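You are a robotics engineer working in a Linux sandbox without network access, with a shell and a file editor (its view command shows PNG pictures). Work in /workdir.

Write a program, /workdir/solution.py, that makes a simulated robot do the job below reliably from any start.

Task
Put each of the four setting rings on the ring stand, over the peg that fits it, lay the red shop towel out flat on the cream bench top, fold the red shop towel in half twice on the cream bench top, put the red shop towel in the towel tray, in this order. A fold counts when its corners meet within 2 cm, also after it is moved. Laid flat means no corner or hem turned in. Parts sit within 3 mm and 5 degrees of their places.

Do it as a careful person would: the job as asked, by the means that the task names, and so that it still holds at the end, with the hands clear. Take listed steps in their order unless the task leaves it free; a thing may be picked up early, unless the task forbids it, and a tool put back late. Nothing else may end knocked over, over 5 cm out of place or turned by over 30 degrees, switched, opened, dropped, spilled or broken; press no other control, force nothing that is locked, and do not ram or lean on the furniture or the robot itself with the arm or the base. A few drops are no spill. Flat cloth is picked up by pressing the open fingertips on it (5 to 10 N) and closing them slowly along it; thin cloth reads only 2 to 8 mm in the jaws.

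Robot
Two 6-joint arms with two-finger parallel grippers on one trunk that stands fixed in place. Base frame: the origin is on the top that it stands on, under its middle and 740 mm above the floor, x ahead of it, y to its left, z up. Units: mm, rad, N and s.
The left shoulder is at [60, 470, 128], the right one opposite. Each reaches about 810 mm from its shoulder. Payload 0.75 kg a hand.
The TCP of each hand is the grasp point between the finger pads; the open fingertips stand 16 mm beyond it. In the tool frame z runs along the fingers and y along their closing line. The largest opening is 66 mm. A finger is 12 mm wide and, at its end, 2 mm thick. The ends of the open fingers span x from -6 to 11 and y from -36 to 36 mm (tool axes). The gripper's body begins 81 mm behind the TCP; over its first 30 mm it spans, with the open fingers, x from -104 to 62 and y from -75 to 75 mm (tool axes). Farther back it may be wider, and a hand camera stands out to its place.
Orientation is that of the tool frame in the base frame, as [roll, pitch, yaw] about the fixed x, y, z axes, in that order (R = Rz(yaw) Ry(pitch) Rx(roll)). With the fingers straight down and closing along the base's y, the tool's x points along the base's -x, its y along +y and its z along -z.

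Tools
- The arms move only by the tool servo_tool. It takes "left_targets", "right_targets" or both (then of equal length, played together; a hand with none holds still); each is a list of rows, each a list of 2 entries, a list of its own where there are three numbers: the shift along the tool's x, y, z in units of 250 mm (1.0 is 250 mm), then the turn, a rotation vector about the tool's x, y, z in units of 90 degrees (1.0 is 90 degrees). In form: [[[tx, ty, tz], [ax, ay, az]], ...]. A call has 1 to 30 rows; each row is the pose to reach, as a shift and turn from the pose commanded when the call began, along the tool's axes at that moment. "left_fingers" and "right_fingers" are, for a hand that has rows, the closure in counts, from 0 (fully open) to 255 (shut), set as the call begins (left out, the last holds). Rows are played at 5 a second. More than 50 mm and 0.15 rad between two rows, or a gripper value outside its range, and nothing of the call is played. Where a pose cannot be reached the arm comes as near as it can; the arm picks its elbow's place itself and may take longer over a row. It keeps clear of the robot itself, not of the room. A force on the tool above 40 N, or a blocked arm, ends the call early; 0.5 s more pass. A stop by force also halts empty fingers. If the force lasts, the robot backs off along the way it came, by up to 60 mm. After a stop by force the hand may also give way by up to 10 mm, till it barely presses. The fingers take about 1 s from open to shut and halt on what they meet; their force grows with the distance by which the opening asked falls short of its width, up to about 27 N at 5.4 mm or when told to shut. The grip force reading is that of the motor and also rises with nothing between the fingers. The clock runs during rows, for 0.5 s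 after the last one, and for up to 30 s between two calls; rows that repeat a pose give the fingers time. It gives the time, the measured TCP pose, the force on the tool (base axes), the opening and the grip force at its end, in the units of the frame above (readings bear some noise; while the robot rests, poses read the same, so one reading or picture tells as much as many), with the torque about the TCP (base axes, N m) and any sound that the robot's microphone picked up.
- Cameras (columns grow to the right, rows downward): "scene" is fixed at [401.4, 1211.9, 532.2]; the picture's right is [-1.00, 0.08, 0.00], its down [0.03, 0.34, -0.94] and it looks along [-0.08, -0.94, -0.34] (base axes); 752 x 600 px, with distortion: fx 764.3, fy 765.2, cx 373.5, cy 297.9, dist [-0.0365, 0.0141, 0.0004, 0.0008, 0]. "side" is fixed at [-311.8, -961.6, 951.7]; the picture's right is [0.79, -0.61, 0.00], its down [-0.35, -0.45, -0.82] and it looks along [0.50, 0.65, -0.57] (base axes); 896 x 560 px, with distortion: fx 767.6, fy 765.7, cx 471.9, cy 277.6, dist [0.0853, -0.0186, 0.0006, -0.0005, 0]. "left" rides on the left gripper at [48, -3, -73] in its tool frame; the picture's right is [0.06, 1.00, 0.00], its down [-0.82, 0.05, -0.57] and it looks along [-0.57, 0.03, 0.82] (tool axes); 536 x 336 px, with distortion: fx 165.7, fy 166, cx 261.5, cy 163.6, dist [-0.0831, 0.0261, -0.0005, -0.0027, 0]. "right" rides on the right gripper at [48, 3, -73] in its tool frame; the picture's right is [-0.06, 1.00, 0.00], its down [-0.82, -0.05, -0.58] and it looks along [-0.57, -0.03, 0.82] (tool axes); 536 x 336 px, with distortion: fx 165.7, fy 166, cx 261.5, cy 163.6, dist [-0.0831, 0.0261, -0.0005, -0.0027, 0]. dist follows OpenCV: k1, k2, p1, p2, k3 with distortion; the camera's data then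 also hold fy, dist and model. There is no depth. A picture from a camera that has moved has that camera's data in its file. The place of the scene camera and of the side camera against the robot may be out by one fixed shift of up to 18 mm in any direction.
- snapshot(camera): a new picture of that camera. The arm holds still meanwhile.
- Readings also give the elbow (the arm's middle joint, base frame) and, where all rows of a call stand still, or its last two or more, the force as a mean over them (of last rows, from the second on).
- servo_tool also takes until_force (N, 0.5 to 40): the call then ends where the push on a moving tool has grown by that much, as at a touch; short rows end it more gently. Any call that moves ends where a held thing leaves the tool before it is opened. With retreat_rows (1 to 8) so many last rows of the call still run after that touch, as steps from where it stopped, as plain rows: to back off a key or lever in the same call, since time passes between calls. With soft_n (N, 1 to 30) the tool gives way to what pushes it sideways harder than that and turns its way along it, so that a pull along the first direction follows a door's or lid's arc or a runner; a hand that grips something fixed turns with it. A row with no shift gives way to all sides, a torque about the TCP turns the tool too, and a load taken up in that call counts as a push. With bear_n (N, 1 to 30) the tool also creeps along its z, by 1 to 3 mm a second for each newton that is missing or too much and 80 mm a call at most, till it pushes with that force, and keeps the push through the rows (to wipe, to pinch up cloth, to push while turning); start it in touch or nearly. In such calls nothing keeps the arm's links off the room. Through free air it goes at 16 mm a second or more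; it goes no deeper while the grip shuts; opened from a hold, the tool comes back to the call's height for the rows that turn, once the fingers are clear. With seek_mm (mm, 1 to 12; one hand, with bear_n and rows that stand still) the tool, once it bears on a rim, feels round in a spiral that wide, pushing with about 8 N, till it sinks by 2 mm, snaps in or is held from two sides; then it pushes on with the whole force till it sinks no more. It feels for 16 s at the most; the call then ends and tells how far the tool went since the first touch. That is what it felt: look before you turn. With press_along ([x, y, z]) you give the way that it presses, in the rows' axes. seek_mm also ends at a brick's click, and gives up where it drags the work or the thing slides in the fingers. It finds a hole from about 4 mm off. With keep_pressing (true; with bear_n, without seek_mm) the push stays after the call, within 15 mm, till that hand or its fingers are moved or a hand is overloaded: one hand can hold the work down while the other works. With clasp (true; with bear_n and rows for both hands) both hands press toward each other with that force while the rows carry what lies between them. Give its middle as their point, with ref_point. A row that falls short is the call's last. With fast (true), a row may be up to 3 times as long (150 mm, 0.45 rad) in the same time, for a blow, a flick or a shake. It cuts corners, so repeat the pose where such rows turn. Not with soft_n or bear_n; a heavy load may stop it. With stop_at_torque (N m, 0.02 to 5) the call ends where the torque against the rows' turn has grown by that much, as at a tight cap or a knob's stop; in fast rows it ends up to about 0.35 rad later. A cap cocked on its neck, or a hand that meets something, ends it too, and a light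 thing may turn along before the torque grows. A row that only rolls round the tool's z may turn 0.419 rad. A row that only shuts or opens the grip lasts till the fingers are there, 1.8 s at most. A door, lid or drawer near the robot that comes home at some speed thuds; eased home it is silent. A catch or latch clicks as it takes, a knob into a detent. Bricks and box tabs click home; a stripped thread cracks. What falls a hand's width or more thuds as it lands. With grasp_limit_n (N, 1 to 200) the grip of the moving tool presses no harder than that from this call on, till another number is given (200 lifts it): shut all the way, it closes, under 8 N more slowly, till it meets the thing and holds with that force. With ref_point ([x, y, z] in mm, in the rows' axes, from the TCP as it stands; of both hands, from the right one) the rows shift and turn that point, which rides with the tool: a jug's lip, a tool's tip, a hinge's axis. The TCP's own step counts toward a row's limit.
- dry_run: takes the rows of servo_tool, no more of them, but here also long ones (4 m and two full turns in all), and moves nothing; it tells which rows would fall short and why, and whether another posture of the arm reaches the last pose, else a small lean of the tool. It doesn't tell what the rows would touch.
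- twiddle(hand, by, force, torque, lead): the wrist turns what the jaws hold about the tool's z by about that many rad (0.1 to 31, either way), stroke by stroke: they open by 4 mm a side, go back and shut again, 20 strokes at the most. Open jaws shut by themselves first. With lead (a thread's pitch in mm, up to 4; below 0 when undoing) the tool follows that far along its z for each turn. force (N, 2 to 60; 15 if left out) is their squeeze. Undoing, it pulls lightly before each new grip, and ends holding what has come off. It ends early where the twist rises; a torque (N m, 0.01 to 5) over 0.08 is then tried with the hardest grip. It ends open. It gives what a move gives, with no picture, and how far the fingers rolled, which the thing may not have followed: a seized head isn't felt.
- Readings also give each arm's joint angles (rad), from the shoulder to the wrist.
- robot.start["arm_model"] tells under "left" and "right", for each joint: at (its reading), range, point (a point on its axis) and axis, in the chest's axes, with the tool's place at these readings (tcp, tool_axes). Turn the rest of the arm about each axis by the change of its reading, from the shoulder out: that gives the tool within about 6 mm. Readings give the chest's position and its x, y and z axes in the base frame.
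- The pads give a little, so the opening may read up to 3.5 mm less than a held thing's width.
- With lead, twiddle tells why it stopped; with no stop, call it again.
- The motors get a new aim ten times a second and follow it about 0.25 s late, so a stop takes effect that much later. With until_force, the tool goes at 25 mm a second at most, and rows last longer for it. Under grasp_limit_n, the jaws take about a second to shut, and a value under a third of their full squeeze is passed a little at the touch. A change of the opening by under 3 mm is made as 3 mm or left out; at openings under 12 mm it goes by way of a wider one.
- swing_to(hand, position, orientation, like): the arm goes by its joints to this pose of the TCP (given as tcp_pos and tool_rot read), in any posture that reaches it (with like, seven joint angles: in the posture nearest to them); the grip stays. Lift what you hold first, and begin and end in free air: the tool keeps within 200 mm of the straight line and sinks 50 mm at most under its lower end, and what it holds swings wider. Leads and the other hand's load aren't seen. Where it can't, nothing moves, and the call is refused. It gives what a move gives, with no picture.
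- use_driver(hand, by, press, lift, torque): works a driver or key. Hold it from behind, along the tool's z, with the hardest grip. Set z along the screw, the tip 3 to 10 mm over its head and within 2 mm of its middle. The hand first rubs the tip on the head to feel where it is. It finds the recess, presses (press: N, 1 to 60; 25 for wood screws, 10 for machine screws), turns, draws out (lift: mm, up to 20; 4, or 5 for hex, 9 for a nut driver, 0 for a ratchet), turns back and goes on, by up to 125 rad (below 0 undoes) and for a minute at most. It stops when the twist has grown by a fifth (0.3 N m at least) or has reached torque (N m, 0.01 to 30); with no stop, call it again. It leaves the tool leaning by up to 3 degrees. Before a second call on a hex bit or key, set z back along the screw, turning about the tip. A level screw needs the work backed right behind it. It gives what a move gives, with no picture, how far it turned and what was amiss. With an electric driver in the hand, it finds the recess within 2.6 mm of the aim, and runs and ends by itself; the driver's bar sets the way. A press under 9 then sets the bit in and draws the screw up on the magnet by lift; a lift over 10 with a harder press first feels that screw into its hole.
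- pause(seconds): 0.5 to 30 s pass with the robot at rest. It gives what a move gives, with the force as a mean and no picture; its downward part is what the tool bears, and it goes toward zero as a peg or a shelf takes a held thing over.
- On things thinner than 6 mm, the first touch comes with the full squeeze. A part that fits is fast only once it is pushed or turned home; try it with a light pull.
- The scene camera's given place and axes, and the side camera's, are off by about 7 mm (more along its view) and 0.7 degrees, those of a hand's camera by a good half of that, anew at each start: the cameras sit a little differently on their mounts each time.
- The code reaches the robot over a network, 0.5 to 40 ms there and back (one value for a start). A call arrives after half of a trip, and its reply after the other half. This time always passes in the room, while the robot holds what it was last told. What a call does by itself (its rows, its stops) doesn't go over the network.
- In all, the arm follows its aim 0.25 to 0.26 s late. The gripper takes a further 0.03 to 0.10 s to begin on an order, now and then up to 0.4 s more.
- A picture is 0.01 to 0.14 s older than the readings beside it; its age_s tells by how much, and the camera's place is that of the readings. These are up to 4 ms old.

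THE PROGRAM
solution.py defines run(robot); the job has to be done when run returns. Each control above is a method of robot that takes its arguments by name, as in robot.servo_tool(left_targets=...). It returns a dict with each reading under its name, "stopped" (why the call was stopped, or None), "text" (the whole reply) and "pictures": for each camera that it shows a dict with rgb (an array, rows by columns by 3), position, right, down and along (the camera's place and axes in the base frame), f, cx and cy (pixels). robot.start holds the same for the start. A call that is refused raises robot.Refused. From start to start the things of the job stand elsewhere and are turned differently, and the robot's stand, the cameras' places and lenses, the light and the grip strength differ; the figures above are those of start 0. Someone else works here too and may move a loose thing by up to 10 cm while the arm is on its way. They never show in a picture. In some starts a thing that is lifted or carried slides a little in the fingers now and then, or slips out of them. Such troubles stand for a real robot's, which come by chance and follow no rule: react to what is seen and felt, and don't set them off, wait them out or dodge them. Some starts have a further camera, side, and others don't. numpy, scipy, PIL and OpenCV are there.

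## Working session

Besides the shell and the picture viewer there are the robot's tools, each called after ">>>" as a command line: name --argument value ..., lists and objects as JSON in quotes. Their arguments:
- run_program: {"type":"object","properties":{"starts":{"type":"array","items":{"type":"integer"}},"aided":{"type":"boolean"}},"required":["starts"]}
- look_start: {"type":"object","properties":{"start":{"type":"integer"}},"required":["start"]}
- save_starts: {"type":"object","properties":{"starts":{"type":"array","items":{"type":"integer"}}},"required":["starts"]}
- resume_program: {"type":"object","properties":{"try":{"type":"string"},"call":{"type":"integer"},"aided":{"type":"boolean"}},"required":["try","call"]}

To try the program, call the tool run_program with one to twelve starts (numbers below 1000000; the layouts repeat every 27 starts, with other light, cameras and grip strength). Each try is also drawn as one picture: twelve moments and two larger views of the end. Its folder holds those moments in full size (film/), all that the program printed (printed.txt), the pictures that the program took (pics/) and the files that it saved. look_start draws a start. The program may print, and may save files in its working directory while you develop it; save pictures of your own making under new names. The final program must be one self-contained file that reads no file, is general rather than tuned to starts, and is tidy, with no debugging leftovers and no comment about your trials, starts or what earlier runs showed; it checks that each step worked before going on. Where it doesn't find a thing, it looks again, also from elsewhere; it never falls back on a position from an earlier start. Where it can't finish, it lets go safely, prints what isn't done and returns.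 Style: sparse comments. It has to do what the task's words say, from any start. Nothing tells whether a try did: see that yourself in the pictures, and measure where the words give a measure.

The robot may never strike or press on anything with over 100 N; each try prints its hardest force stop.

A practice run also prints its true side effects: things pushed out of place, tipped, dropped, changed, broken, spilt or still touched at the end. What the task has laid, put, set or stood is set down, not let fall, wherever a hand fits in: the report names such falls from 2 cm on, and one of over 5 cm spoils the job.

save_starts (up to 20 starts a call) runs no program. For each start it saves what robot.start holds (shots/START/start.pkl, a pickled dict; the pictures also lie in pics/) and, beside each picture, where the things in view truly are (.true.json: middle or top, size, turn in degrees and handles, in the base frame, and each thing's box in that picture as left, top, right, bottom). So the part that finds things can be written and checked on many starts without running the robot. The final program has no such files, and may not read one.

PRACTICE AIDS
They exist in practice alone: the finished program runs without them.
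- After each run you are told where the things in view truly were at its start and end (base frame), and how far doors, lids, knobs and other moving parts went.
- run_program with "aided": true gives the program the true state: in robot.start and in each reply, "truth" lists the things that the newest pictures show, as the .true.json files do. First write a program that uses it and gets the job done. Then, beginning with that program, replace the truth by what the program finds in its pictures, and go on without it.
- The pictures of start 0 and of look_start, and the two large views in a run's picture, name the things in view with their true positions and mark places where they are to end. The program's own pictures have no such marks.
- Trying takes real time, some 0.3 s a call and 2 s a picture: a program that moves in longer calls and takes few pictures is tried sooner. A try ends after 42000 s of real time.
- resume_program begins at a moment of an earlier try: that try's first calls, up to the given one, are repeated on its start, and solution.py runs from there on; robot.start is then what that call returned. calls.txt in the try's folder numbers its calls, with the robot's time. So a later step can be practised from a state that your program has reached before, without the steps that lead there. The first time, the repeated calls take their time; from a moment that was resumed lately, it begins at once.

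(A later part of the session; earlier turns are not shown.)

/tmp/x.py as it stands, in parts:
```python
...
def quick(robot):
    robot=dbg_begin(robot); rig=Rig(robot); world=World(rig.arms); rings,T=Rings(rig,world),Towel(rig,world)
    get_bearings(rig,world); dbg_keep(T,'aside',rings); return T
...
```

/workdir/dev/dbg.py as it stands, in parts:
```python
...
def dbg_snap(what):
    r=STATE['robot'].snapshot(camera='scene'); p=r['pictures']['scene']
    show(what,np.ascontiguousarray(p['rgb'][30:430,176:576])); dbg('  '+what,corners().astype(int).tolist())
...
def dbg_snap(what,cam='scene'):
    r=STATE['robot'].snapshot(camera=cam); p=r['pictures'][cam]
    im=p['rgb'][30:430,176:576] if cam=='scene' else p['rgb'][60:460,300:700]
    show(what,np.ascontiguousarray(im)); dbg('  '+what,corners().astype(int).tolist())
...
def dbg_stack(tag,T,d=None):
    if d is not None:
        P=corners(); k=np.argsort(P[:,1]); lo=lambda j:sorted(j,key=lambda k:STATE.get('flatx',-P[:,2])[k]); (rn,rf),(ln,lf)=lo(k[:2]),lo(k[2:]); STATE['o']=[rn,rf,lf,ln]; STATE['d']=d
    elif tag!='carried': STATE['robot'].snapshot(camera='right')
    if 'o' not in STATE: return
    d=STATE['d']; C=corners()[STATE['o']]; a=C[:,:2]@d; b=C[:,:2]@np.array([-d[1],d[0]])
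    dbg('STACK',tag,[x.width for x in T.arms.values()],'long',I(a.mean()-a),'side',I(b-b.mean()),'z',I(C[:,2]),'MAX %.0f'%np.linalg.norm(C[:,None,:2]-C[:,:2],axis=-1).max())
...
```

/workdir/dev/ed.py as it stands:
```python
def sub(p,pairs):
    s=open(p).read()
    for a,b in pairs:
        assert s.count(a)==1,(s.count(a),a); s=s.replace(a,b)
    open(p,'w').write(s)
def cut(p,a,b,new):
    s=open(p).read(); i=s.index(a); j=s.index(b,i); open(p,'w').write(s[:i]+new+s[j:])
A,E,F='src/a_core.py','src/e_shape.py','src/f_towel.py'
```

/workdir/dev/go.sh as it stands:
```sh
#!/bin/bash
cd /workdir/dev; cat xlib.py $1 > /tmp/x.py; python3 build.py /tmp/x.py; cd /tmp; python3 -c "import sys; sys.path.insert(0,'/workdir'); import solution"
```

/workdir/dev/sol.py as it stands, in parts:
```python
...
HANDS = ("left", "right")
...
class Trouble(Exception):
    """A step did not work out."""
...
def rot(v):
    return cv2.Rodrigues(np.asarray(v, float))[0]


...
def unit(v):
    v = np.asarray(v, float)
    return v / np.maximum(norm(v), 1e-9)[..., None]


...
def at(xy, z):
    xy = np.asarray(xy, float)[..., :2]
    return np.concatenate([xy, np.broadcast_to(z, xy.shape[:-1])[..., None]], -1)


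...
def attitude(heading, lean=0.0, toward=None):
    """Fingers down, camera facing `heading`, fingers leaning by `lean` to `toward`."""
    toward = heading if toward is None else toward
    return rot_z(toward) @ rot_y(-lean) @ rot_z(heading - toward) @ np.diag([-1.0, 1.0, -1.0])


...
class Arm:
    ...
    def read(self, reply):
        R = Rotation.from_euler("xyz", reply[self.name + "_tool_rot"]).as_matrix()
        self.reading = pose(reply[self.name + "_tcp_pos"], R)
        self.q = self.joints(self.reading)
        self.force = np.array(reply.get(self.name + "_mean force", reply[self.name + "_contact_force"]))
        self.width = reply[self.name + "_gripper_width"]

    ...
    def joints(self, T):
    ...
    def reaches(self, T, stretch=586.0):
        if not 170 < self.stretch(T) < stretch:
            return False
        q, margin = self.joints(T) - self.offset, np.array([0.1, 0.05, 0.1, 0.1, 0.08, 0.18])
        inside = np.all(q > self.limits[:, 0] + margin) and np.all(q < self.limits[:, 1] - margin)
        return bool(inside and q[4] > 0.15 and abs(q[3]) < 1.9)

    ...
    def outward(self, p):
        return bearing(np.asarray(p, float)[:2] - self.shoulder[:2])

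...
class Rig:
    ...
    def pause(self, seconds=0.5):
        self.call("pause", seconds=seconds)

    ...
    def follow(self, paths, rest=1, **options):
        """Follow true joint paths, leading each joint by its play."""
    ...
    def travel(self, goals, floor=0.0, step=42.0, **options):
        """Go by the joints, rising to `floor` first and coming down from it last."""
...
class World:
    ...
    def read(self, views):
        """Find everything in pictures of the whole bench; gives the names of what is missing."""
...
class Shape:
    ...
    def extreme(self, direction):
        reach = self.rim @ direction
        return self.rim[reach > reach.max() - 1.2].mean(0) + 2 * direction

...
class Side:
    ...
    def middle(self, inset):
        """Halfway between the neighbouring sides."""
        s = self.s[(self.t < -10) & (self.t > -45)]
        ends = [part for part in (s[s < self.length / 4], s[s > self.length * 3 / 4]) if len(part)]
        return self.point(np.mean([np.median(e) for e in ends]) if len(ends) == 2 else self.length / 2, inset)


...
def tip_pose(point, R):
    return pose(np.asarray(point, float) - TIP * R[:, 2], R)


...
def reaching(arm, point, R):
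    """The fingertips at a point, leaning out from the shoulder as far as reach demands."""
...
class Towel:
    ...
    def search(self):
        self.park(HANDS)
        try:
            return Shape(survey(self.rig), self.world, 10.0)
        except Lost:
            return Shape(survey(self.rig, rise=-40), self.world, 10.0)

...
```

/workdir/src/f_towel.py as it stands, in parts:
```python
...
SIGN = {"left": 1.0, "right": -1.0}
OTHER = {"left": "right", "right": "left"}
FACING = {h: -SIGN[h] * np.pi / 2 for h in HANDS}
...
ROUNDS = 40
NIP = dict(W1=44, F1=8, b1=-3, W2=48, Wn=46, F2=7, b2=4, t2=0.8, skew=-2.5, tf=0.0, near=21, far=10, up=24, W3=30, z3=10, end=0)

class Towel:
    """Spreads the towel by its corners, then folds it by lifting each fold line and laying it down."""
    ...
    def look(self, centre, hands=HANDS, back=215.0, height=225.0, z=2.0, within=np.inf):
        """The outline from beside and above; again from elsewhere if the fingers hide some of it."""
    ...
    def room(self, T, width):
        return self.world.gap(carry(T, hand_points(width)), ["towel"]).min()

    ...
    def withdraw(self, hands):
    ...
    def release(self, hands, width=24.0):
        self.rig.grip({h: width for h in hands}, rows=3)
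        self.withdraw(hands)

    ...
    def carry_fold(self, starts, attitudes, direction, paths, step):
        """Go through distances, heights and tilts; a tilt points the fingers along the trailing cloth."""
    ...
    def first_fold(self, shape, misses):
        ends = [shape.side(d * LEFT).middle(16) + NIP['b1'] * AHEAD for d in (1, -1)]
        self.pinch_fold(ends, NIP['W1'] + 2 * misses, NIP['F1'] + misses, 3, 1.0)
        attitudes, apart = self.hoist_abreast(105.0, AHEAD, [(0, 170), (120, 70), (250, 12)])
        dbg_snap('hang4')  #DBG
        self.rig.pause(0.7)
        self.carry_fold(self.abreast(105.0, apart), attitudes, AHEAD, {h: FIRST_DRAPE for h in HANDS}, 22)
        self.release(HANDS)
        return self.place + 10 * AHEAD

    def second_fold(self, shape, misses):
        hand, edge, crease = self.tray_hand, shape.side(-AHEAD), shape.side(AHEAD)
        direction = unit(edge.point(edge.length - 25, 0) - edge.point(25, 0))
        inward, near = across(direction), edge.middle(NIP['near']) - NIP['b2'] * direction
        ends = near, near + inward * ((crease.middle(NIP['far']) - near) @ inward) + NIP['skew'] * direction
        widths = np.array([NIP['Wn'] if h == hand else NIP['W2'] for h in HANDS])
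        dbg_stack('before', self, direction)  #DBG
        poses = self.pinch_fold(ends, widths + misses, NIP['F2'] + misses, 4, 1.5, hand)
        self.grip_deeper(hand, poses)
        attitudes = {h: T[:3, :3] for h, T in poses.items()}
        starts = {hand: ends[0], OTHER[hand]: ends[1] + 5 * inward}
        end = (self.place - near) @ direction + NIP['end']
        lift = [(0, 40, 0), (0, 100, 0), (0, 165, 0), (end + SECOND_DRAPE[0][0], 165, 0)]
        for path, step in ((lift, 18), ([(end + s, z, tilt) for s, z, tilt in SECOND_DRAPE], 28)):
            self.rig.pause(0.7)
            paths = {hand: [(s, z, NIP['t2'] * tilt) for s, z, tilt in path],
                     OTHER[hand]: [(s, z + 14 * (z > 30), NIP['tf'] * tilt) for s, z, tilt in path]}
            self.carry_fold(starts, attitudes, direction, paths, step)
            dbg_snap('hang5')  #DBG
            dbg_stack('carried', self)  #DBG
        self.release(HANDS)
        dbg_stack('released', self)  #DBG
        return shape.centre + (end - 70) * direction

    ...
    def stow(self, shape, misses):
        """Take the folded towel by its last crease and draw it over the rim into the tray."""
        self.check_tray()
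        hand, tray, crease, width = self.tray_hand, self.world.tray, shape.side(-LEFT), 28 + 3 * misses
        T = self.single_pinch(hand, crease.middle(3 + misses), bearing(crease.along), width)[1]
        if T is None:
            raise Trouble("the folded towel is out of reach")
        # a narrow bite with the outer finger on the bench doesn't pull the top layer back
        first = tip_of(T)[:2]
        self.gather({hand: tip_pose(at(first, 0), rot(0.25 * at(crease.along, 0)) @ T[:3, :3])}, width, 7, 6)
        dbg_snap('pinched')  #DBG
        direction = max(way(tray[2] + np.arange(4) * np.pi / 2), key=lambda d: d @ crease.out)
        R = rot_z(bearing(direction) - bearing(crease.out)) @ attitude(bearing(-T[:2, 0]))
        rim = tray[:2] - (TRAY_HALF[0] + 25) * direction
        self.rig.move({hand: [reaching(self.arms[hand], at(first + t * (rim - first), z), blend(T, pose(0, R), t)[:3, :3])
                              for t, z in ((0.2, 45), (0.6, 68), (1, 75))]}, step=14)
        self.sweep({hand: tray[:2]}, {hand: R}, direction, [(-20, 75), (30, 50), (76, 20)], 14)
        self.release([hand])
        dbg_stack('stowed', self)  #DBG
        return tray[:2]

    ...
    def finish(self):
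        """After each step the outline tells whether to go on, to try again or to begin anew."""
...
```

```bash
cd /workdir && cat > /tmp/e.py <<'EOF'
import sys; sys.path.insert(0,'dev')
from ed import *
cut(F,"        lift = [(0, 40, 0), (0, 100, 0)","        self.release(HANDS)\n        dbg_stack('released'",'''
        def both(path):
            return {hand: path, OTHER[hand]: [(s, z + 14 * (z > 30), 0) for s, z, _ in path]}

        swung = [(end + s, z, tilt) for s, z, tilt in NIP['path']]
        self.carry_fold(starts, attitudes, direction, both([(0, 40, 0), (0, 100, 0), (0, 165, 0), swung[0]]), 18)
        dbg_snap('hang5')  #DBG
        dbg_stack('carried', self)  #DBG
        self.rig.pause(0.7)
        self.rig.follow({h: [self.arms[h].joints(reaching(self.arms[h], at(starts[h] + s * direction, z), attitudes[h]))
                             for s, z, _ in path] for h, path in both(swung[1:-3]).items()}, fast=True)
        dbg_snap('hang5')  #DBG
        dbg_stack('carried', self)  #DBG
        self.carry_fold(starts, attitudes, direction, both(swung[-3:]), 18)
''')
sub(F,[("t2=0.8, skew=-2.5, tf=0.0, near=21, far=10, up=24, W3=30, z3=10, end=0)","skew=0.5, near=21, far=10, up=24, W3=30, z3=10, end=55,\n    path=[(-140, 165, 0), (-255, 165, 0), (-135, 115, 0), (-125, 105, 0), (-65, 80, 0.3), (-18, 40, 0.3), (0, 14, 0.3)])"),
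("crease.middle(3 + misses)","crease.middle(3 + 4 * misses)"),
("28 + 3 * misses","28 + 5 * misses"),
("rot(0.25 * at(crease.along, 0))","rot((0.25, 0.1, 0, 0)[misses] * at(crease.along, 0))"),
])
EOF
python3 /tmp/e.py; cat > dev/x_w4.py <<'EOF'
_inspect=Towel.inspect; _finish=Towel.finish
def peek(T,s,h):
    p=s.extreme(unit([-1,1])); arm=T.arms[h]; n=0
    for point,z,hd,lean in ((s.centre+[0,25*SIGN[h]],75,FACING[h] if h=='left' else arm.outward(p),-0.25),(p+[-10,10],35,-0.8,-0.1),(p+[-22,22],22 if h=='left' else 45,-0.8,0.55)):
        G=tip_pose(at(point,z),attitude(hd,lean))
        if arm.reaches(G,595) and T.room(G,66)>6:
            T.rig.travel({h:G},floor=70); v=T.rig.look(h); dbg('PEEK',n,h,p.round())
        n+=1
    T.withdraw([h])
def _spy(s,c,f):
    if STATE['t']>LIMIT and not f: raise Trouble('time')
    r=_inspect(s,c,f)
    if f==2 and r.area<0.32:
        try: peek(s,r,'left')
        except Trouble as e: dbg('peek',e)
    return r
def _again(s):
    while 1:
        _finish(s); dbg('FINISHED')
        if STATE['t']>LIMIT-150: return
        s.folds=None
Towel.inspect=_spy; Towel.finish=_again; LIMIT=850
def run0(robot):
    T=quick(robot)
    try: T.finish(); dbg('END done')
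    except Trouble as e: dbg('FAILED',e)
EOF
bash dev/go.sh x_w4.py; sed -n '/def second_fold/,/the tray/p' src/f_towel.py; cat dev/fake.py | head -40; cat dev/seq.py
```

```text
    def second_fold(self, shape, misses):
        hand, edge, crease = self.tray_hand, shape.side(-AHEAD), shape.side(AHEAD)
        direction = unit(edge.point(edge.length - 25, 0) - edge.point(25, 0))
        inward, near = across(direction), edge.middle(NIP['near']) - NIP['b2'] * direction
        ends = near, near + inward * ((crease.middle(NIP['far']) - near) @ inward) + NIP['skew'] * direction
        widths = np.array([NIP['Wn'] if h == hand else NIP['W2'] for h in HANDS])
        dbg_stack('before', self, direction)  #DBG
        poses = self.pinch_fold(ends, widths + misses, NIP['F2'] + misses, 4, 1.5, hand)
        self.grip_deeper(hand, poses)
        attitudes = {h: T[:3, :3] for h, T in poses.items()}
        starts = {hand: ends[0], OTHER[hand]: ends[1] + 5 * inward}
        end = (self.place - near) @ direction + NIP['end']

        def both(path):
            return {hand: path, OTHER[hand]: [(s, z + 14 * (z > 30), 0) for s, z, _ in path]}

        swung = [(end + s, z, tilt) for s, z, tilt in NIP['path']]
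        self.carry_fold(starts, attitudes, direction, both([(0, 40, 0), (0, 100, 0), (0, 165, 0), swung[0]]), 18)
        dbg_snap('hang5')  #DBG
        dbg_stack('carried', self)  #DBG
        self.rig.pause(0.7)
        self.rig.follow({h: [self.arms[h].joints(reaching(self.arms[h], at(starts[h] + s * direction, z), attitudes[h]))
                             for s, z, _ in path] for h, path in both(swung[1:-3]).items()}, fast=True)
        dbg_snap('hang5')  #DBG
        dbg_stack('carried', self)  #DBG
        self.carry_fold(starts, attitudes, direction, both(swung[-3:]), 18)
        self.release(HANDS)
        dbg_stack('released', self)  #DBG
        return shape.centre + (end - 70) * direction

    # ---- the tray
"""Kinematic dry run of the current solution.py for every line of the queue."""
import sys,os,pickle,traceback; sys.path.insert(0,'/workdir'); os.makedirs('/tmp/fake',exist_ok=True); os.chdir('/tmp/fake')
import solution as S, numpy as np, cv2
def send(s,paths,widths=None,**o):
    rows=max(map(len,paths.values()))
    for k in range(rows):
        for h,p in paths.items():
            a=s.arms[h]; a.command=p[min(k,len(p)-1)]; a.q=a.command+(a.play(a.command,1)+a.play(a.command,-1))/2
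            if widths and h in widths: a.width=max(widths[h],4)
            W['stretch']=max(W['stretch'],a.stretch(a.true)); W['spin']=max(W['spin'],abs(a.q[5])); W['pitch']=min(W['pitch'],a.q[4]); W['limit']=min(W['limit'],(a.q-a.limits[:,0]).min(),(a.limits[:,1]-a.q).min()); W['roll']=max(W['roll'],abs(a.q[3])); W['room']=min(W['room'],TT[0].room(a.true,a.width)); W['low']=min(W['low'],S.carry(a.true,S.HAND_CLOUD[27:])[:,2].min())
        g=S.hand_gap(*[a.true for a in s.arms.values()])
        if g<W['gap']: W['gap']=g; WH[0]='>'.join(f.name for f in traceback.extract_stack()[2:-2])+str([a.true[:3,3].round().tolist() for a in s.arms.values()])
S.Rig.send=send; S.Rig.pause=lambda *a:None
S.Rig.get_in_step=lambda s,h,goal=None: goal is None or s.move({h:goal})
for n in 'dbg_stack stack dbg_snap dbg_hand dbg_stage dbg_keep dbg_pinch dbg_shape dbg_blunt dbg'.split(): setattr(S,n,lambda *a,**k:None)
class R: start={}; Refused=Exception
WH=[0]; load=S.load; TT=[0]
def myload(robot,ck):
    T=TT[0]=load(robot,ck); n=int(ck.split('_')[-1]); vs=[]
    with open('/workdir/runs/'+ck.split('/')[0]+'/views.pkl','rb') as f:
        try:
            while 1: vs.append(pickle.load(f))
        except EOFError: pass
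    V=[]
    for d in [d for d in vs if d['call']<=n+int(os.environ.get('AFTER',0))][-2:]:
        v=S.View.__new__(S.View); v.rgb=np.ascontiguousarray(cv2.imdecode(d['png'],1)[...,::-1]); v.K,v.dist,v.T,v.bench=d['K'],d['dist'],d['T'],None; V.append(v)
    shape=S.Shape(V,T.world); T.look=lambda *a,**k:shape; T.rig.look=lambda h:V[0]
    return T
S.load=myload
for line in open('/tmp/queue.txt').read().split('\n'):
    if not line.strip(): continue
    S.NEXT=lambda:eval('dict(%s)'%line); W=dict(stretch=0,spin=0,pitch=9,gap=999,room=999,low=999,limit=9,roll=0)
    try: S.run0(R); r='ok'
    except Exception as e: r=traceback.format_exc()[-120:]
    print(line,'->',{k:round(float(v),2) for k,v in W.items()},r,WH[0] if W['gap']<15 else '')
import sys,re,glob,numpy as np
for d in sorted(glob.glob('runs/%s_*'%sys.argv[1]),key=lambda d:int(d.split('start')[1])):
    if len(sys.argv)>2 and d.split('start')[1] not in sys.argv[2:]: continue
    o=[]; order=range(4)
    for l in open(d+'/log.txt').read().splitlines():
        n=l.split()[0][1:] if l.strip() else ''
        if ' hang1 ' in l: o.append('| U'+n)
        elif ' hang3 ' in l: o.append('| L'+n); order=np.argsort(np.array(eval(l.split('hang3')[1]))[:,2]); o.append('t%d%d'%tuple(sorted(order[:2])))
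        elif 'shape area' in l:
            a=l.split()[4][-3:] if l.split()[4][0]=='0' else '1.0'
            if o and re.fullmatch(r'\.\d\d|1\.0',o[-1]) and abs(float(o[-1])-float(a))<0.05: o.pop()
            o.append(a)
        elif 'CORNERS' in l: o.append('('+' '.join(x if x[0]!='.' else '.'+''.join(x.split('/')[2:]) for x in l.split()[3:])+')')
        elif 'TROUBLE' in l: o.append('!'+l.split('TROUBLE')[1][1:22].replace("the fingers didn't ca",'miss'))
        elif 'STAGE' in l: o.append('FLAT' if 'flat' in l else '| %s@%s %s'%(l.split()[3].upper(),n,re.search(r'near (\[.*?\])',l)[1].replace(' ','')))
        elif 'OP ' in l: o.append({'plain':'','flip':'FLIP','redraw':'redraw'}.get(l.split('OP ')[1],'|sq'+n))
        elif 'END' in l or 'FAILED' in l or 'Error' in l: o.append(l[:90])
    print(d[5:],' '.join(o))
```

>>> run_program --starts '[199,202,210,226,229,237,253,256,264,280,283,291]' --aided true

```text
start 199: the program ran to its end; ended at 966 s after 606 calls; force stops 0; side effects: none; picture: runs/138_start199/film.png
truly, at the start (base frame, mm): ring stand middle [523.0, 306.0, 21.0], turned 7.0 degrees; tiny setting ring middle [628.0, -235.0, 8.0], turned -108.0 degrees; small setting ring middle [564.0, -315.0, 8.0], turned 28.0 degrees; middle setting ring middle [498.0, -215.0, 8.0], turned 88.0 degrees; large setting ring middle [581.0, -113.0, 8.0], turned 62.0 degrees; red shop towel middle [303.0, 429.0, 20.0], its own corners [[286.0, 424.0, 1.0], [237.0, 378.0, 16.0], [253.0, 390.0, 19.0], [338.0, 532.0, 1.0]], 22% lying open; cream bench top top [335.0, 30.0, 0.0], turned -90.0 degrees; towel tray top [320.0, -320.0, 4.0], turned -90.0 degrees; towel tray middle [320.0, -320.0, 15.0], turned -90.0 degrees
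truly, at the end (base frame, mm): ring stand middle [523.0, 306.0, 21.0], turned 7.0 degrees; tiny setting ring middle [628.0, -235.0, 8.0], turned -108.0 degrees; small setting ring middle [564.0, -315.0, 8.0], turned 28.0 degrees; middle setting ring middle [498.0, -215.0, 8.0], turned 88.0 degrees; large setting ring middle [581.0, -113.0, 8.0], turned 62.0 degrees; red shop towel middle [318.0, -336.0, 8.0], its own corners [[245.0, -265.0, 5.0], [251.0, -256.0, 6.0], [252.0, -258.0, 19.0], [248.0, -257.0, 21.0]], 26% lying open; cream bench top top [335.0, 30.0, 0.0], turned -90.0 degrees; towel tray top [320.0, -320.0, 4.0], turned -90.0 degrees; towel tray middle [320.0, -320.0, 15.0], turned -90.0 degrees

start 202: the program ran to its end; ended at 878 s after 543 calls; force stops 0; side effects: none; picture: runs/138_start202/film.png
truly, at the start (base frame, mm): ring stand middle [579.0, 304.0, 21.0], turned -146.0 degrees; tiny setting ring middle [404.0, -546.0, 8.0], turned -106.0 degrees; small setting ring middle [540.0, -369.0, 8.0], turned -37.0 degrees; middle setting ring middle [526.0, -223.0, 8.0], turned -151.0 degrees; large setting ring middle [652.0, -296.0, 8.0], turned -109.0 degrees; red shop towel middle [265.0, 337.0, 17.0], its own corners [[238.0, 333.0, 1.0], [201.0, 272.0, 7.0], [188.0, 291.0, 29.0], [381.0, 425.0, 1.0]], 24% lying open; cream bench top top [335.0, 30.0, 0.0], turned -90.0 degrees; towel tray top [320.0, -320.0, 4.0], turned -90.0 degrees; towel tray middle [320.0, -320.0, 15.0], turned -90.0 degrees
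truly, at the end (base frame, mm): ring stand middle [579.0, 304.0, 21.0], turned -146.0 degrees; tiny setting ring middle [404.0, -546.0, 8.0], turned -106.0 degrees; small setting ring middle [540.0, -369.0, 8.0], turned -37.0 degrees; middle setting ring middle [526.0, -223.0, 8.0], turned -151.0 degrees; large setting ring middle [652.0, -296.0, 8.0], turned -109.0 degrees; red shop towel middle [261.0, 37.0, 4.0], its own corners [[104.0, -105.0, 4.0], [146.0, 192.0, 1.0], [330.0, 174.0, 1.0], [398.0, -112.0, 16.0]], 85% lying open; cream bench top top [335.0, 30.0, 0.0], turned -90.0 degrees; towel tray top [320.0, -320.0, 4.0], turned -90.0 degrees; towel tray middle [320.0, -320.0, 15.0], turned -90.0 degrees

start 210: the program ran to its end; ended at 882 s after 541 calls; force stops 0; side effects: none; picture: runs/138_start210/film.png
truly, at the start (base frame, mm): ring stand middle [521.0, 284.0, 21.0], turned -60.0 degrees; tiny setting ring middle [607.0, 20.0, 8.0], turned -121.0 degrees; small setting ring middle [561.0, -173.0, 8.0], turned 176.0 degrees; middle setting ring middle [539.0, -287.0, 8.0], turned 64.0 degrees; large setting ring middle [554.0, -81.0, 8.0], turned -105.0 degrees; red shop towel middle [285.0, 348.0, 17.0], its own corners [[265.0, 345.0, 1.0], [212.0, 300.0, 18.0], [229.0, 296.0, 18.0], [356.0, 419.0, 1.0]], 26% lying open; cream bench top top [335.0, 30.0, 0.0], turned -90.0 degrees; towel tray top [320.0, -320.0, 4.0], turned -90.0 degrees; towel tray middle [320.0, -320.0, 15.0], turned -90.0 degrees
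truly, at the end (base frame, mm): ring stand middle [538.0, 287.0, 21.0], turned -53.0 degrees; tiny setting ring middle [607.0, 20.0, 8.0], turned -121.0 degrees; small setting ring middle [561.0, -173.0, 8.0], turned 176.0 degrees; middle setting ring middle [539.0, -287.0, 8.0], turned 64.0 degrees; large setting ring middle [595.0, -73.0, 8.0], turned -96.0 degrees; red shop towel middle [251.0, 11.0, 3.0], its own corners [[123.0, 186.0, 1.0], [399.0, 91.0, 1.0], [306.0, -152.0, 1.0], [105.0, -118.0, 11.0]], 83% lying open; cream bench top top [335.0, 30.0, 0.0], turned -90.0 degrees; towel tray top [320.0, -320.0, 4.0], turned -90.0 degrees; towel tray middle [320.0, -320.0, 15.0], turned -90.0 degrees

start 226: the program ran to its end; ended at 870 s after 501 calls; force stops 0; side effects: none; picture: runs/138_start226/film.png
truly, at the start (base frame, mm): ring stand middle [523.0, 306.0, 21.0], turned 7.0 degrees; tiny setting ring middle [628.0, -235.0, 8.0], turned -108.0 degrees; small setting ring middle [564.0, -315.0, 8.0], turned 28.0 degrees; middle setting ring middle [498.0, -215.0, 8.0], turned 88.0 degrees; large setting ring middle [581.0, -113.0, 8.0], turned 62.0 degrees; red shop towel middle [303.0, 429.0, 20.0], its own corners [[286.0, 424.0, 1.0], [237.0, 378.0, 16.0], [253.0, 390.0, 19.0], [338.0, 532.0, 1.0]], 22% lying open; cream bench top top [335.0, 30.0, 0.0], turned -90.0 degrees; towel tray top [320.0, -320.0, 4.0], turned -90.0 degrees; towel tray middle [320.0, -320.0, 15.0], turned -90.0 degrees
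truly, at the end (base frame, mm): ring stand middle [591.0, 311.0, 21.0], turned 7.0 degrees; tiny setting ring middle [628.0, -235.0, 8.0], turned -108.0 degrees; small setting ring middle [564.0, -315.0, 8.0], turned 28.0 degrees; middle setting ring middle [498.0, -215.0, 8.0], turned 88.0 degrees; large setting ring middle [593.0, -113.0, 8.0], turned 62.0 degrees; red shop towel middle [265.0, 26.0, 2.0], its own corners [[414.0, -138.0, 1.0], [103.0, -121.0, 1.0], [120.0, 192.0, 1.0], [417.0, 163.0, 19.0]], 96% lying open; cream bench top top [335.0, 30.0, 0.0], turned -90.0 degrees; towel tray top [320.0, -320.0, 4.0], turned -90.0 degrees; towel tray middle [320.0, -320.0, 15.0], turned -90.0 degrees

start 229: the program ran to its end; ended at 954 s after 594 calls; force stops 0; side effects: none; picture: runs/138_start229/film.png
truly, at the start (base frame, mm): ring stand middle [579.0, 304.0, 21.0], turned -146.0 degrees; tiny setting ring middle [404.0, -546.0, 8.0], turned -106.0 degrees; small setting ring middle [541.0, -369.0, 8.0], turned -37.0 degrees; middle setting ring middle [526.0, -222.0, 8.0], turned -151.0 degrees; large setting ring middle [652.0, -296.0, 8.0], turned -109.0 degrees; red shop towel middle [265.0, 337.0, 17.0], its own corners [[238.0, 334.0, 1.0], [200.0, 272.0, 7.0], [187.0, 291.0, 29.0], [381.0, 425.0, 1.0]], 24% lying open; cream bench top top [335.0, 30.0, 0.0], turned -90.0 degrees; towel tray top [320.0, -320.0, 4.0], turned -90.0 degrees
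truly, at the end (base frame, mm): ring stand middle [579.0, 304.0, 21.0], turned -146.0 degrees; tiny setting ring middle [404.0, -546.0, 8.0], turned -106.0 degrees; small setting ring middle [541.0, -369.0, 8.0], turned -37.0 degrees; middle setting ring middle [526.0, -222.0, 8.0], turned -151.0 degrees; large setting ring middle [652.0, -296.0, 8.0], turned -109.0 degrees; red shop towel middle [416.0, 31.0, 4.0], its own corners [[480.0, -177.0, 1.0], [272.0, -11.0, 1.0], [448.0, 247.0, 1.0], [283.0, 68.0, 1.0]], 53% lying open; cream bench top top [335.0, 30.0, 0.0], turned -90.0 degrees; towel tray top [320.0, -320.0, 4.0], turned -90.0 degrees; towel tray middle [320.0, -320.0, 15.0], turned -90.0 degrees

start 237: the program ran to its end; ended at 979 s after 636 calls; force stops 0; side effects: none; picture: runs/138_start237/film.png
truly, at the start (base frame, mm): ring stand middle [521.0, 284.0, 21.0], turned -60.0 degrees; tiny setting ring middle [607.0, 20.0, 8.0], turned -121.0 degrees; small setting ring middle [561.0, -173.0, 8.0], turned 176.0 degrees; middle setting ring middle [539.0, -287.0, 8.0], turned 64.0 degrees; large setting ring middle [554.0, -81.0, 8.0], turned -105.0 degrees; red shop towel middle [285.0, 348.0, 17.0], its own corners [[265.0, 345.0, 1.0], [212.0, 300.0, 18.0], [229.0, 296.0, 18.0], [356.0, 419.0, 1.0]], 26% lying open; cream bench top top [335.0, 30.0, 0.0], turned -90.0 degrees; towel tray top [320.0, -320.0, 4.0], turned -90.0 degrees; towel tray middle [320.0, -320.0, 15.0], turned -90.0 degrees
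truly, at the end (base frame, mm): ring stand middle [521.0, 284.0, 21.0], turned -60.0 degrees; tiny setting ring middle [607.0, 20.0, 8.0], turned -121.0 degrees; small setting ring middle [561.0, -173.0, 8.0], turned 176.0 degrees; middle setting ring middle [539.0, -287.0, 8.0], turned 64.0 degrees; large setting ring middle [554.0, -81.0, 8.0], turned -105.0 degrees; red shop towel middle [445.0, 35.0, 13.0], its own corners [[439.0, -120.0, 1.0], [427.0, -95.0, 1.0], [447.0, 36.0, 29.0], [412.0, 90.0, 1.0]], 26% lying open; cream bench top top [335.0, 30.0, 0.0], turned -90.0 degrees; towel tray top [320.0, -320.0, 4.0], turned -90.0 degrees; towel tray middle [320.0, -320.0, 15.0], turned -90.0 degrees

start 253: the program ran to its end; ended at 880 s after 543 calls; force stops 0; side effects: none; picture: runs/138_start253/film.png
truly, at the start (base frame, mm): ring stand middle [523.0, 306.0, 21.0], turned 7.0 degrees; tiny setting ring middle [628.0, -235.0, 8.0], turned -108.0 degrees; small setting ring middle [564.0, -315.0, 8.0], turned 28.0 degrees; middle setting ring middle [498.0, -215.0, 8.0], turned 88.0 degrees; large setting ring middle [581.0, -113.0, 8.0], turned 62.0 degrees; red shop towel middle [303.0, 429.0, 20.0], its own corners [[286.0, 424.0, 1.0], [237.0, 378.0, 16.0], [253.0, 390.0, 19.0], [338.0, 532.0, 1.0]], 22% lying open; cream bench top top [335.0, 30.0, 0.0], turned -90.0 degrees; towel tray top [320.0, -320.0, 4.0], turned -90.0 degrees; towel tray middle [320.0, -320.0, 15.0], turned -90.0 degrees
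truly, at the end (base frame, mm): ring stand middle [523.0, 306.0, 21.0], turned 7.0 degrees; tiny setting ring middle [628.0, -235.0, 8.0], turned -108.0 degrees; small setting ring middle [564.0, -315.0, 8.0], turned 28.0 degrees; middle setting ring middle [498.0, -215.0, 8.0], turned 88.0 degrees; large setting ring middle [593.0, -117.0, 8.0], turned 63.0 degrees; red shop towel middle [261.0, 36.0, 3.0], its own corners [[410.0, 191.0, 6.0], [384.0, -95.0, 1.0], [164.0, -102.0, 18.0], [180.0, 168.0, 19.0]], 85% lying open; cream bench top top [335.0, 30.0, 0.0], turned -90.0 degrees; towel tray top [320.0, -320.0, 4.0], turned -90.0 degrees; towel tray middle [320.0, -320.0, 15.0], turned -90.0 degrees

start 256: the program ran to its end; ended at 856 s after 555 calls; force stops 0; side effects: none; picture: runs/138_start256/film.png
truly, at the start (base frame, mm): ring stand middle [579.0, 304.0, 21.0], turned -146.0 degrees; tiny setting ring middle [404.0, -546.0, 8.0], turned -106.0 degrees; small setting ring middle [540.0, -369.0, 8.0], turned -37.0 degrees; middle setting ring middle [526.0, -223.0, 8.0], turned -151.0 degrees; large setting ring middle [652.0, -296.0, 8.0], turned -109.0 degrees; red shop towel middle [265.0, 337.0, 17.0], its own corners [[238.0, 333.0, 1.0], [201.0, 272.0, 7.0], [188.0, 291.0, 29.0], [381.0, 425.0, 1.0]], 24% lying open; cream bench top top [335.0, 30.0, 0.0], turned -90.0 degrees; towel tray top [320.0, -320.0, 4.0], turned -90.0 degrees; towel tray middle [320.0, -320.0, 15.0], turned -90.0 degrees
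truly, at the end (base frame, mm): ring stand middle [579.0, 304.0, 21.0], turned -146.0 degrees; tiny setting ring middle [404.0, -546.0, 8.0], turned -106.0 degrees; small setting ring middle [540.0, -369.0, 8.0], turned -37.0 degrees; middle setting ring middle [526.0, -223.0, 8.0], turned -151.0 degrees; large setting ring middle [652.0, -296.0, 8.0], turned -109.0 degrees; red shop towel middle [321.0, -336.0, 8.0], its own corners [[246.0, -266.0, 5.0], [245.0, -261.0, 16.0], [244.0, -260.0, 10.0], [249.0, -259.0, 10.0]], 25% lying open; cream bench top top [335.0, 30.0, 0.0], turned -90.0 degrees; towel tray top [320.0, -320.0, 4.0], turned -90.0 degrees; towel tray middle [320.0, -320.0, 15.0], turned -90.0 degrees

start 264: the program ran to its end; ended at 976 s after 595 calls; force stops 0; side effects: none; picture: runs/138_start264/film.png
truly, at the start (base frame, mm): ring stand middle [521.0, 284.0, 21.0], turned -60.0 degrees; tiny setting ring middle [607.0, 20.0, 8.0], turned -121.0 degrees; small setting ring middle [561.0, -173.0, 8.0], turned 176.0 degrees; middle setting ring middle [539.0, -287.0, 8.0], turned 64.0 degrees; large setting ring middle [554.0, -81.0, 8.0], turned -105.0 degrees; red shop towel middle [285.0, 348.0, 17.0], its own corners [[265.0, 345.0, 1.0], [212.0, 300.0, 18.0], [229.0, 296.0, 18.0], [356.0, 419.0, 1.0]], 26% lying open; cream bench top top [335.0, 30.0, 0.0], turned -90.0 degrees; towel tray top [320.0, -320.0, 4.0], turned -90.0 degrees; towel tray middle [320.0, -320.0, 15.0], turned -90.0 degrees
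truly, at the end (base frame, mm): ring stand middle [521.0, 284.0, 21.0], turned -60.0 degrees; tiny setting ring middle [607.0, 20.0, 8.0], turned -121.0 degrees; small setting ring middle [561.0, -173.0, 8.0], turned 176.0 degrees; middle setting ring middle [539.0, -287.0, 8.0], turned 64.0 degrees; large setting ring middle [554.0, -81.0, 8.0], turned -105.0 degrees; red shop towel middle [320.0, -339.0, 9.0], its own corners [[244.0, -264.0, 14.0], [250.0, -265.0, 5.0], [251.0, -262.0, 12.0], [251.0, -263.0, 15.0]], 27% lying open; cream bench top top [335.0, 30.0, 0.0], turned -90.0 degrees; towel tray top [320.0, -320.0, 4.0], turned -90.0 degrees; towel tray middle [320.0, -320.0, 15.0], turned -90.0 degrees

start 280: the program ran to its end; ended at 971 s after 602 calls; force stops 0; side effects: none; picture: runs/138_start280/film.png
truly, at the start (base frame, mm): ring stand middle [523.0, 306.0, 21.0], turned 7.0 degrees; tiny setting ring middle [628.0, -235.0, 8.0], turned -108.0 degrees; small setting ring middle [564.0, -315.0, 8.0], turned 28.0 degrees; middle setting ring middle [498.0, -215.0, 8.0], turned 88.0 degrees; large setting ring middle [581.0, -113.0, 8.0], turned 62.0 degrees; red shop towel middle [303.0, 429.0, 20.0], its own corners [[286.0, 424.0, 1.0], [237.0, 378.0, 16.0], [253.0, 390.0, 19.0], [338.0, 532.0, 1.0]], 22% lying open; cream bench top top [335.0, 30.0, 0.0], turned -90.0 degrees; towel tray top [320.0, -320.0, 4.0], turned -90.0 degrees; towel tray middle [320.0, -320.0, 15.0], turned -90.0 degrees
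truly, at the end (base frame, mm): ring stand middle [523.0, 306.0, 21.0], turned 7.0 degrees; tiny setting ring middle [628.0, -235.0, 8.0], turned -108.0 degrees; small setting ring middle [564.0, -315.0, 8.0], turned 28.0 degrees; middle setting ring middle [498.0, -215.0, 8.0], turned 88.0 degrees; large setting ring middle [591.0, -113.0, 8.0], turned 61.0 degrees; red shop towel middle [436.0, -21.0, 13.0], its own corners [[309.0, -46.0, 1.0], [479.0, 25.0, 1.0], [435.0, 7.0, 27.0], [342.0, -88.0, 1.0]], 27% lying open; cream bench top top [335.0, 30.0, 0.0], turned -90.0 degrees; towel tray top [320.0, -320.0, 4.0], turned -90.0 degrees; towel tray middle [320.0, -320.0, 15.0], turned -90.0 degrees

start 283: the program ran to its end; ended at 922 s after 597 calls; force stops 0; side effects: none; picture: runs/138_start283/film.png
truly, at the start (base frame, mm): ring stand middle [579.0, 304.0, 21.0], turned -146.0 degrees; tiny setting ring middle [404.0, -546.0, 8.0], turned -106.0 degrees; small setting ring middle [540.0, -369.0, 8.0], turned -37.0 degrees; middle setting ring middle [526.0, -223.0, 8.0], turned -151.0 degrees; large setting ring middle [652.0, -296.0, 8.0], turned -109.0 degrees; red shop towel middle [265.0, 337.0, 17.0], its own corners [[238.0, 333.0, 1.0], [201.0, 272.0, 7.0], [188.0, 291.0, 29.0], [381.0, 425.0, 1.0]], 24% lying open; cream bench top top [335.0, 30.0, 0.0], turned -90.0 degrees; towel tray top [320.0, -320.0, 4.0], turned -90.0 degrees; towel tray middle [320.0, -320.0, 15.0], turned -90.0 degrees
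truly, at the end (base frame, mm): ring stand middle [579.0, 304.0, 21.0], turned -146.0 degrees; tiny setting ring middle [404.0, -546.0, 8.0], turned -106.0 degrees; small setting ring middle [540.0, -369.0, 8.0], turned -37.0 degrees; middle setting ring middle [526.0, -223.0, 8.0], turned -151.0 degrees; large setting ring middle [652.0, -296.0, 8.0], turned -109.0 degrees; red shop towel middle [410.0, 41.0, 7.0], its own corners [[421.0, -126.0, 22.0], [395.0, 110.0, 9.0], [447.0, 251.0, 5.0], [243.0, 27.0, 1.0]], 56% lying open; cream bench top top [335.0, 30.0, 0.0], turned -90.0 degrees; towel tray top [320.0, -320.0, 4.0], turned -90.0 degrees; towel tray middle [320.0, -320.0, 15.0], turned -90.0 degrees

start 291: the program ran to its end; ended at 894 s after 546 calls; force stops 0; side effects: none; picture: runs/138_start291/film.png
truly, at the start (base frame, mm): ring stand middle [521.0, 284.0, 21.0], turned -60.0 degrees; tiny setting ring middle [607.0, 20.0, 8.0], turned -121.0 degrees; small setting ring middle [561.0, -173.0, 8.0], turned 176.0 degrees; middle setting ring middle [539.0, -287.0, 8.0], turned 64.0 degrees; large setting ring middle [554.0, -81.0, 8.0], turned -105.0 degrees; red shop towel middle [285.0, 348.0, 17.0], its own corners [[265.0, 345.0, 1.0], [212.0, 300.0, 18.0], [229.0, 296.0, 18.0], [356.0, 419.0, 1.0]], 26% lying open; cream bench top top [335.0, 30.0, 0.0], turned -90.0 degrees; towel tray top [320.0, -320.0, 4.0], turned -90.0 degrees; towel tray middle [320.0, -320.0, 15.0], turned -90.0 degrees
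truly, at the end (base frame, mm): ring stand middle [521.0, 284.0, 21.0], turned -60.0 degrees; tiny setting ring middle [607.0, 20.0, 8.0], turned -121.0 degrees; small setting ring middle [561.0, -173.0, 8.0], turned 176.0 degrees; middle setting ring middle [539.0, -287.0, 8.0], turned 64.0 degrees; large setting ring middle [554.0, -81.0, 8.0], turned -105.0 degrees; red shop towel middle [244.0, 39.0, 4.0], its own corners [[94.0, 189.0, 1.0], [399.0, 172.0, 1.0], [384.0, -85.0, 1.0], [108.0, -120.0, 13.0]], 83% lying open; cream bench top top [335.0, 30.0, 0.0], turned -90.0 degrees; towel tray top [320.0, -320.0, 4.0], turned -90.0 degrees; towel tray middle [320.0, -320.0, 15.0], turned -90.0 degrees
```

```bash
cd /workdir && cat > dev/f2.py <<'EOF'
import sys,re,glob
for d in sorted(sum([glob.glob('runs/%s_*'%a) for a in sys.argv[1:]],[])):
    c=0; on=0
    for l in open(d+'/log.txt').read().splitlines():
        g=lambda k:re.search(k+r' (\S+)',l)[1]; n=l.split()[0][1:] if l.strip() else ''
        if 'STACK before' in l: print('\n'+d[-3:]+'@'+n,end=' '); c=0; on=1
        elif 'STACK raised' in l: print('w'+re.search(r'\[(\S+), (\S+)\] long',l)[2],g('side'),end=' ')
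        elif 'STACK carried' in l:
            c+=1
            if c==1: print('hang',g('side'),g(' z'),end=' ')
        elif 'STACK released' in l: print('rel',g('long'),g('side'),'=',g('MAX'),end=' ')
        elif on and re.search('STAGE step[23]',l): m=re.search(r'max (\d+).*seen \[(.*?)\] lacks (\d+) strays (\d+)',l); print('|',l.split()[3][-1]+':',m[1],'L%d l%s s%s'%(max(eval(m[2])),m[3],m[4]),end=' ')
        elif on and 'TROUBLE' in l: print('!',end='')
        elif 'spread' in l: on=0
print()
EOF
python3 dev/f2.py 138; grep -c . runs/138_*/printed.txt | grep -v ':0'; grep -h -A8 CRASH runs/138_*/log.txt | head -20
```

```text
199@307 w3.4 [-2,-1,5,-2] hang [2,-2,5,-4] [36,36,34,47] rel [-13,-3,12,3] [3,5,0,-9] = 25 | 2: 25 L160 l12 s10 | 3: 28 L169 l4 s5 
199@554 w3.1 [1,0,4,-4] hang [-4,2,10,-7] [35,28,29,41] rel [-13,4,8,2] [-2,4,4,-7] = 22 | 2: 24 L161 l8 s6 | 3: 18 L165 l3 s2 
202@357 w2.9 [-6,-1,4,3] hang [1,0,1,-2] [34,28,33,36] rel [-8,-1,4,4] [9,5,-5,-8] = 21 | 2: 21 L166 l13 s34 
226@251 w2.8 [-2,3,1,-2] hang [-2,6,1,-5] [37,33,36,41] rel [-11,1,6,4] [5,9,-5,-8] = 20 | 2: 20 L168 l14 s23 
229@228 w2.7 [-3,1,2,0] hang [-4,0,9,-5] [29,8,11,31] rel [-16,10,12,-6] [0,3,5,-8] = 28 | 2: 29 L171 l13 s19 
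229@529 w2.7 [19,2,-6,-14] hang [20,1,3,-24] [19,14,12,56] rel [-3,11,15,-23] [29,0,-6,-24] = 56 | 2: 56 L164 l13 s36 
237@248 w3.4 [-3,-2,4,1] hang [0,-1,5,-3] [30,23,31,34] rel [-12,7,3,2] [5,-2,2,-6] = 19 | 2: 19 L163 l9 s6 | 3: 13 L164 l5 s3 
237@566 w3.1 [-7,0,1,6] hang [-7,4,8,-5] [33,13,15,37] rel [-35,17,18,-1] [-1,5,3,-7] = 53 | 2: 53 L173 l19 s30 
253@250 w3.8 [-7,-1,3,5] hang [0,-1,-1,2] [37,32,37,39] rel [-12,0,7,6] [1,4,-4,-2] = 20 | 2: 20 L162 l9 s6 | 3: 9 L166 l6 s4 
256@229 w3.1 [-2,-3,2,2] hang [4,-4,-1,0] [33,33,31,37] rel [-11,-1,6,5] [10,-3,-3,-3] = 21 | 2: 21 L160 l10 s13 | 3: 9 L163 l4 s3 
256@503 w3.1 [1,3,0,-4] hang [4,4,-1,-7] [28,23,24,34] rel [-9,4,5,1] [0,5,0,-4] = 14 | 2: 15 L159 l6 s2 | 3: 12 L164 l3 s3 
264@229 !
264@243 w4.8 [-7,-5,6,7] hang [-7,-5,3,9] [32,27,28,33] rel [-8,5,5,-2] [-2,-4,2,4] = 15 | 2: 17 L158 l6 s6 | 3: 13 L164 l6 s2 
264@543 w2.9 [-2,1,2,0] hang [-1,3,3,-5] [31,28,31,38] rel [-5,3,3,0] [1,2,2,-5] = 8 | 2: 12 L164 l10 s9 | 3: 11 L163 l6 s3 
280@316 w3.0 [-9,-2,12,-1] hang [-4,1,7,-4] [34,29,44,37] rel [-4,3,-8,8] [-1,1,7,-8] = 22 | 2: 22 L163 l7 s5 | 3: 17 L164 l6 s5 
280@534 w3.0 [3,2,-1,-4] hang [1,-2,2,-2] [32,30,30,37] rel [-8,-3,7,4] [16,8,-11,-14] = 32 | 2: 32 L164 l11 s17 | 3: 19 L165 l9 s20 
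283@217 !
283@231 w3.7 [-6,-4,6,5] hang [-2,1,3,-1] [43,33,37,43] rel [-10,2,6,2] [0,-3,3,0] = 16 | 2: 17 L163 l10 s7 | 3: 11 L163 l5 s3 
283@502 w2.4 [13,-13,6,-6] hang [-32,39,38,-45] [19,1,1,35] rel [-18,12,28,-22] [-41,43,63,-65] = 138 | 2: 138 L302 l143 s308 
291@228 w3.0 [0,2,3,-5] hang [2,2,4,-9] [33,29,37,37] rel [-5,4,1,0] [4,2,2,-8] = 13 | 2: 15 L164 l7 s6 | 3: 12 L165 l3 s4 
```

```bash
cd /workdir; for s in 199 202 226 253 256 280; do echo $s; grep -h STACK runs/138_start$s/log.txt | head -7 | grep -v -E "raised|again" | sed 's/.*STACK//; s/\[[0-9.]*, [0-9.]*\]//'; done; python3 dev/seq.py 138 202 210 226 253 291 | cut -c1-1300
```

```text
199
 before  long [-156,-155,158,154] side [1,4,1,-6] z [3,1,2,2] MAX 314
 carried  long [-17,-5,6,16] side [2,-2,5,-4] z [36,36,34,47] MAX 33
 carried  long [-24,-7,17,14] side [-9,1,10,-3] z [2,1,1,1] MAX 46
 released  long [-13,-3,12,3] side [3,5,0,-9] z [1,1,2,2] MAX 25
 stowed  long [-16,-5,12,8] side [-1,0,3,-1] z [5,5,7,8] MAX 28
202
 before  long [-156,-158,155,160] side [-4,2,2,0] z [8,3,1,1] MAX 318
 carried  long [-23,-10,10,23] side [1,0,1,-2] z [34,28,33,36] MAX 46
 carried  long [-16,-6,11,11] side [3,2,-1,-4] z [1,3,1,1] MAX 28
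 released  long [-8,-1,4,4] side [9,5,-5,-8] z [1,3,1,4] MAX 21
226
 before  long [-158,-158,157,159] side [-4,2,3,-1] z [5,2,1,1] MAX 317
 carried  long [-11,-10,2,20] side [-2,6,1,-5] z [37,33,36,41] MAX 32
 carried  long [-19,-3,11,11] side [-1,6,0,-4] z [1,1,1,2] MAX 30
 released  long [-11,1,6,4] side [5,9,-5,-8] z [1,1,1,3] MAX 20
253
 before  long [-155,-158,157,155] side [-5,1,2,2] z [1,1,1,4] MAX 315
 carried  long [-10,-9,4,14] side [0,-1,-1,2] z [37,32,37,39] MAX 24
 carried  long [-23,-6,15,14] side [-8,0,4,5] z [3,1,1,3] MAX 40
 released  long [-12,0,7,6] side [1,4,-4,-2] z [1,1,1,6] MAX 20
 stowed  long [-4,0,2,2] side [2,3,-3,-1] z [5,7,8,12] MAX 7
256
 before  long [-155,-159,157,157] side [-2,-2,3,1] z [5,2,1,2] MAX 317
 carried  long [-11,-13,11,14] side [4,-4,-1,0] z [33,33,31,37] MAX 27
 carried  long [-15,1,8,7] side [5,-4,0,0] z [1,1,1,3] MAX 24
 released  long [-11,-1,6,5] side [10,-3,-3,-3] z [1,1,3,7] MAX 21
 stowed  long [-2,0,1,2] side [4,-2,-2,-1] z [5,6,9,11] MAX 7
280
 before  long [-152,-153,144,162] side [-9,-1,13,-2] z [2,1,1,5] MAX 315
 carried  long [-9,-8,-4,21] side [-4,1,7,-4] z [34,29,44,37] MAX 30
 carried  long [-5,1,-11,15] side [-2,2,3,-2] z [1,1,4,6] MAX 26
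 released  long [-4,3,-8,8] side [-1,1,7,-8] z [1,1,4,9] MAX 22
 stowed  long [1,2,-6,2] side [0,1,2,-4] z [5,6,8,22] MAX 9
138_start202 .24 | U138 .31 .60  | L174 t23 .95 (B11/7/8 A19/1/4 .1 A63/1/24) FLIP | L204 t23 .89  | L228 t01 1.0 (B5/19/7 .3 .4 A13/1/8) |sq249 1.0 (B3/17/5 .4 .2 A14/1/9) FLIP | L275 t23 .91  | L299 t01 1.0 (.3 .1 .2 .5) |sq323 1.0 (.2 .2 .3 .5) FLAT .53 | STEP1@357 [5,8,8,5] .27 | STEP2@392 [4,8,8,4] | U400 .21 redraw .31 .42 | U437 .33 .53  | L480 t01 1.0 (.2 B21/14/12 .1 .4) FLIP | L510 t01 .91  | L534 t23 [543 878s] FAILED time
138_start210 .26 | U138 .36 .61  | L174 t23 1.0 (.2 .2 .1 B42/4/17) FLIP | L204 t23 .90  !miss .91  | L245 t01 1.0 (.3 .3 .2 B13/18/13) FLIP | L275 t23 1.0 (B6/15/4 .0 .3 A19/1/9)  !miss 1.0  | L320 t01 1.0 (.3 .1 .0 A14/1/9) FLIP | L353 t23 !stopped in row 2 (rig .63 !miss .64 !miss .64 | U403 .36 .48  | L438 t23 .76  | L462 t03 .93 FLIP | L486 t03 .89  !stopped (right hand): .88  | L532 t12 [541 882s] FAILED time
138_start226 .23 | U139 .39 .54  | L172 t02 .61  | L196 t03 1.0 (.3 .0 .-1 .2) |sq217 1.0 (.3 .1 .1 .3) FLAT .53 | STEP1@251 [7,7,4,4] .26 | STEP2@286 [12,12,4,4] | U294 .33 redraw .36 .42 | U335 .37 .43 | U368 .33 | U411 .30 !stopped in row 3 (lef .32 !stopped (left hand):  .32 | U459 .36 .54  | L492 t03 [501 870s] FAILED time
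138_start253 .23 | U139 .38 .53  | L171 t01 .76  | L195 t03 1.0 (.3 .5 .4 .2) |sq216 1.0 (.2 .2 .5 .3) FLAT .53 | STEP1@250 [6,6,4,4] .26 | STEP2@285 [10,12,5,5] .28 | STEP3@302 [5,5,4,4] .26 | U374 .22 | U392 .23 redraw .27 !the towel is out of r .24 | U420 .27 .52  | L456 t01 .81 FLIP | L480 t01 .82  | L504 t23 .95 (.5 B30/13/13 .3 A30/2/5) FLIP | L534 t01 [543 880s] FAILED time
138_start291 .26 | U138 .34 .69  | L173 t23 1.0 (.-2 .1 .3 .3) |sq194 1.0 (.-0 .2 .3 .2) FLAT .53 | STEP1@228 [10,5,5,10] .26 | STEP2@263 [10,10,4,4] .27 | STEP3@280 [5,8,3,3] .26 | U352 .20 | U372 .39 .45 | U407 .46  | L441 t03 .66  | L465 t03 .70 | U488 .31 .52  !miss .54  | L537 t12 [546 894s] FAILED time
```

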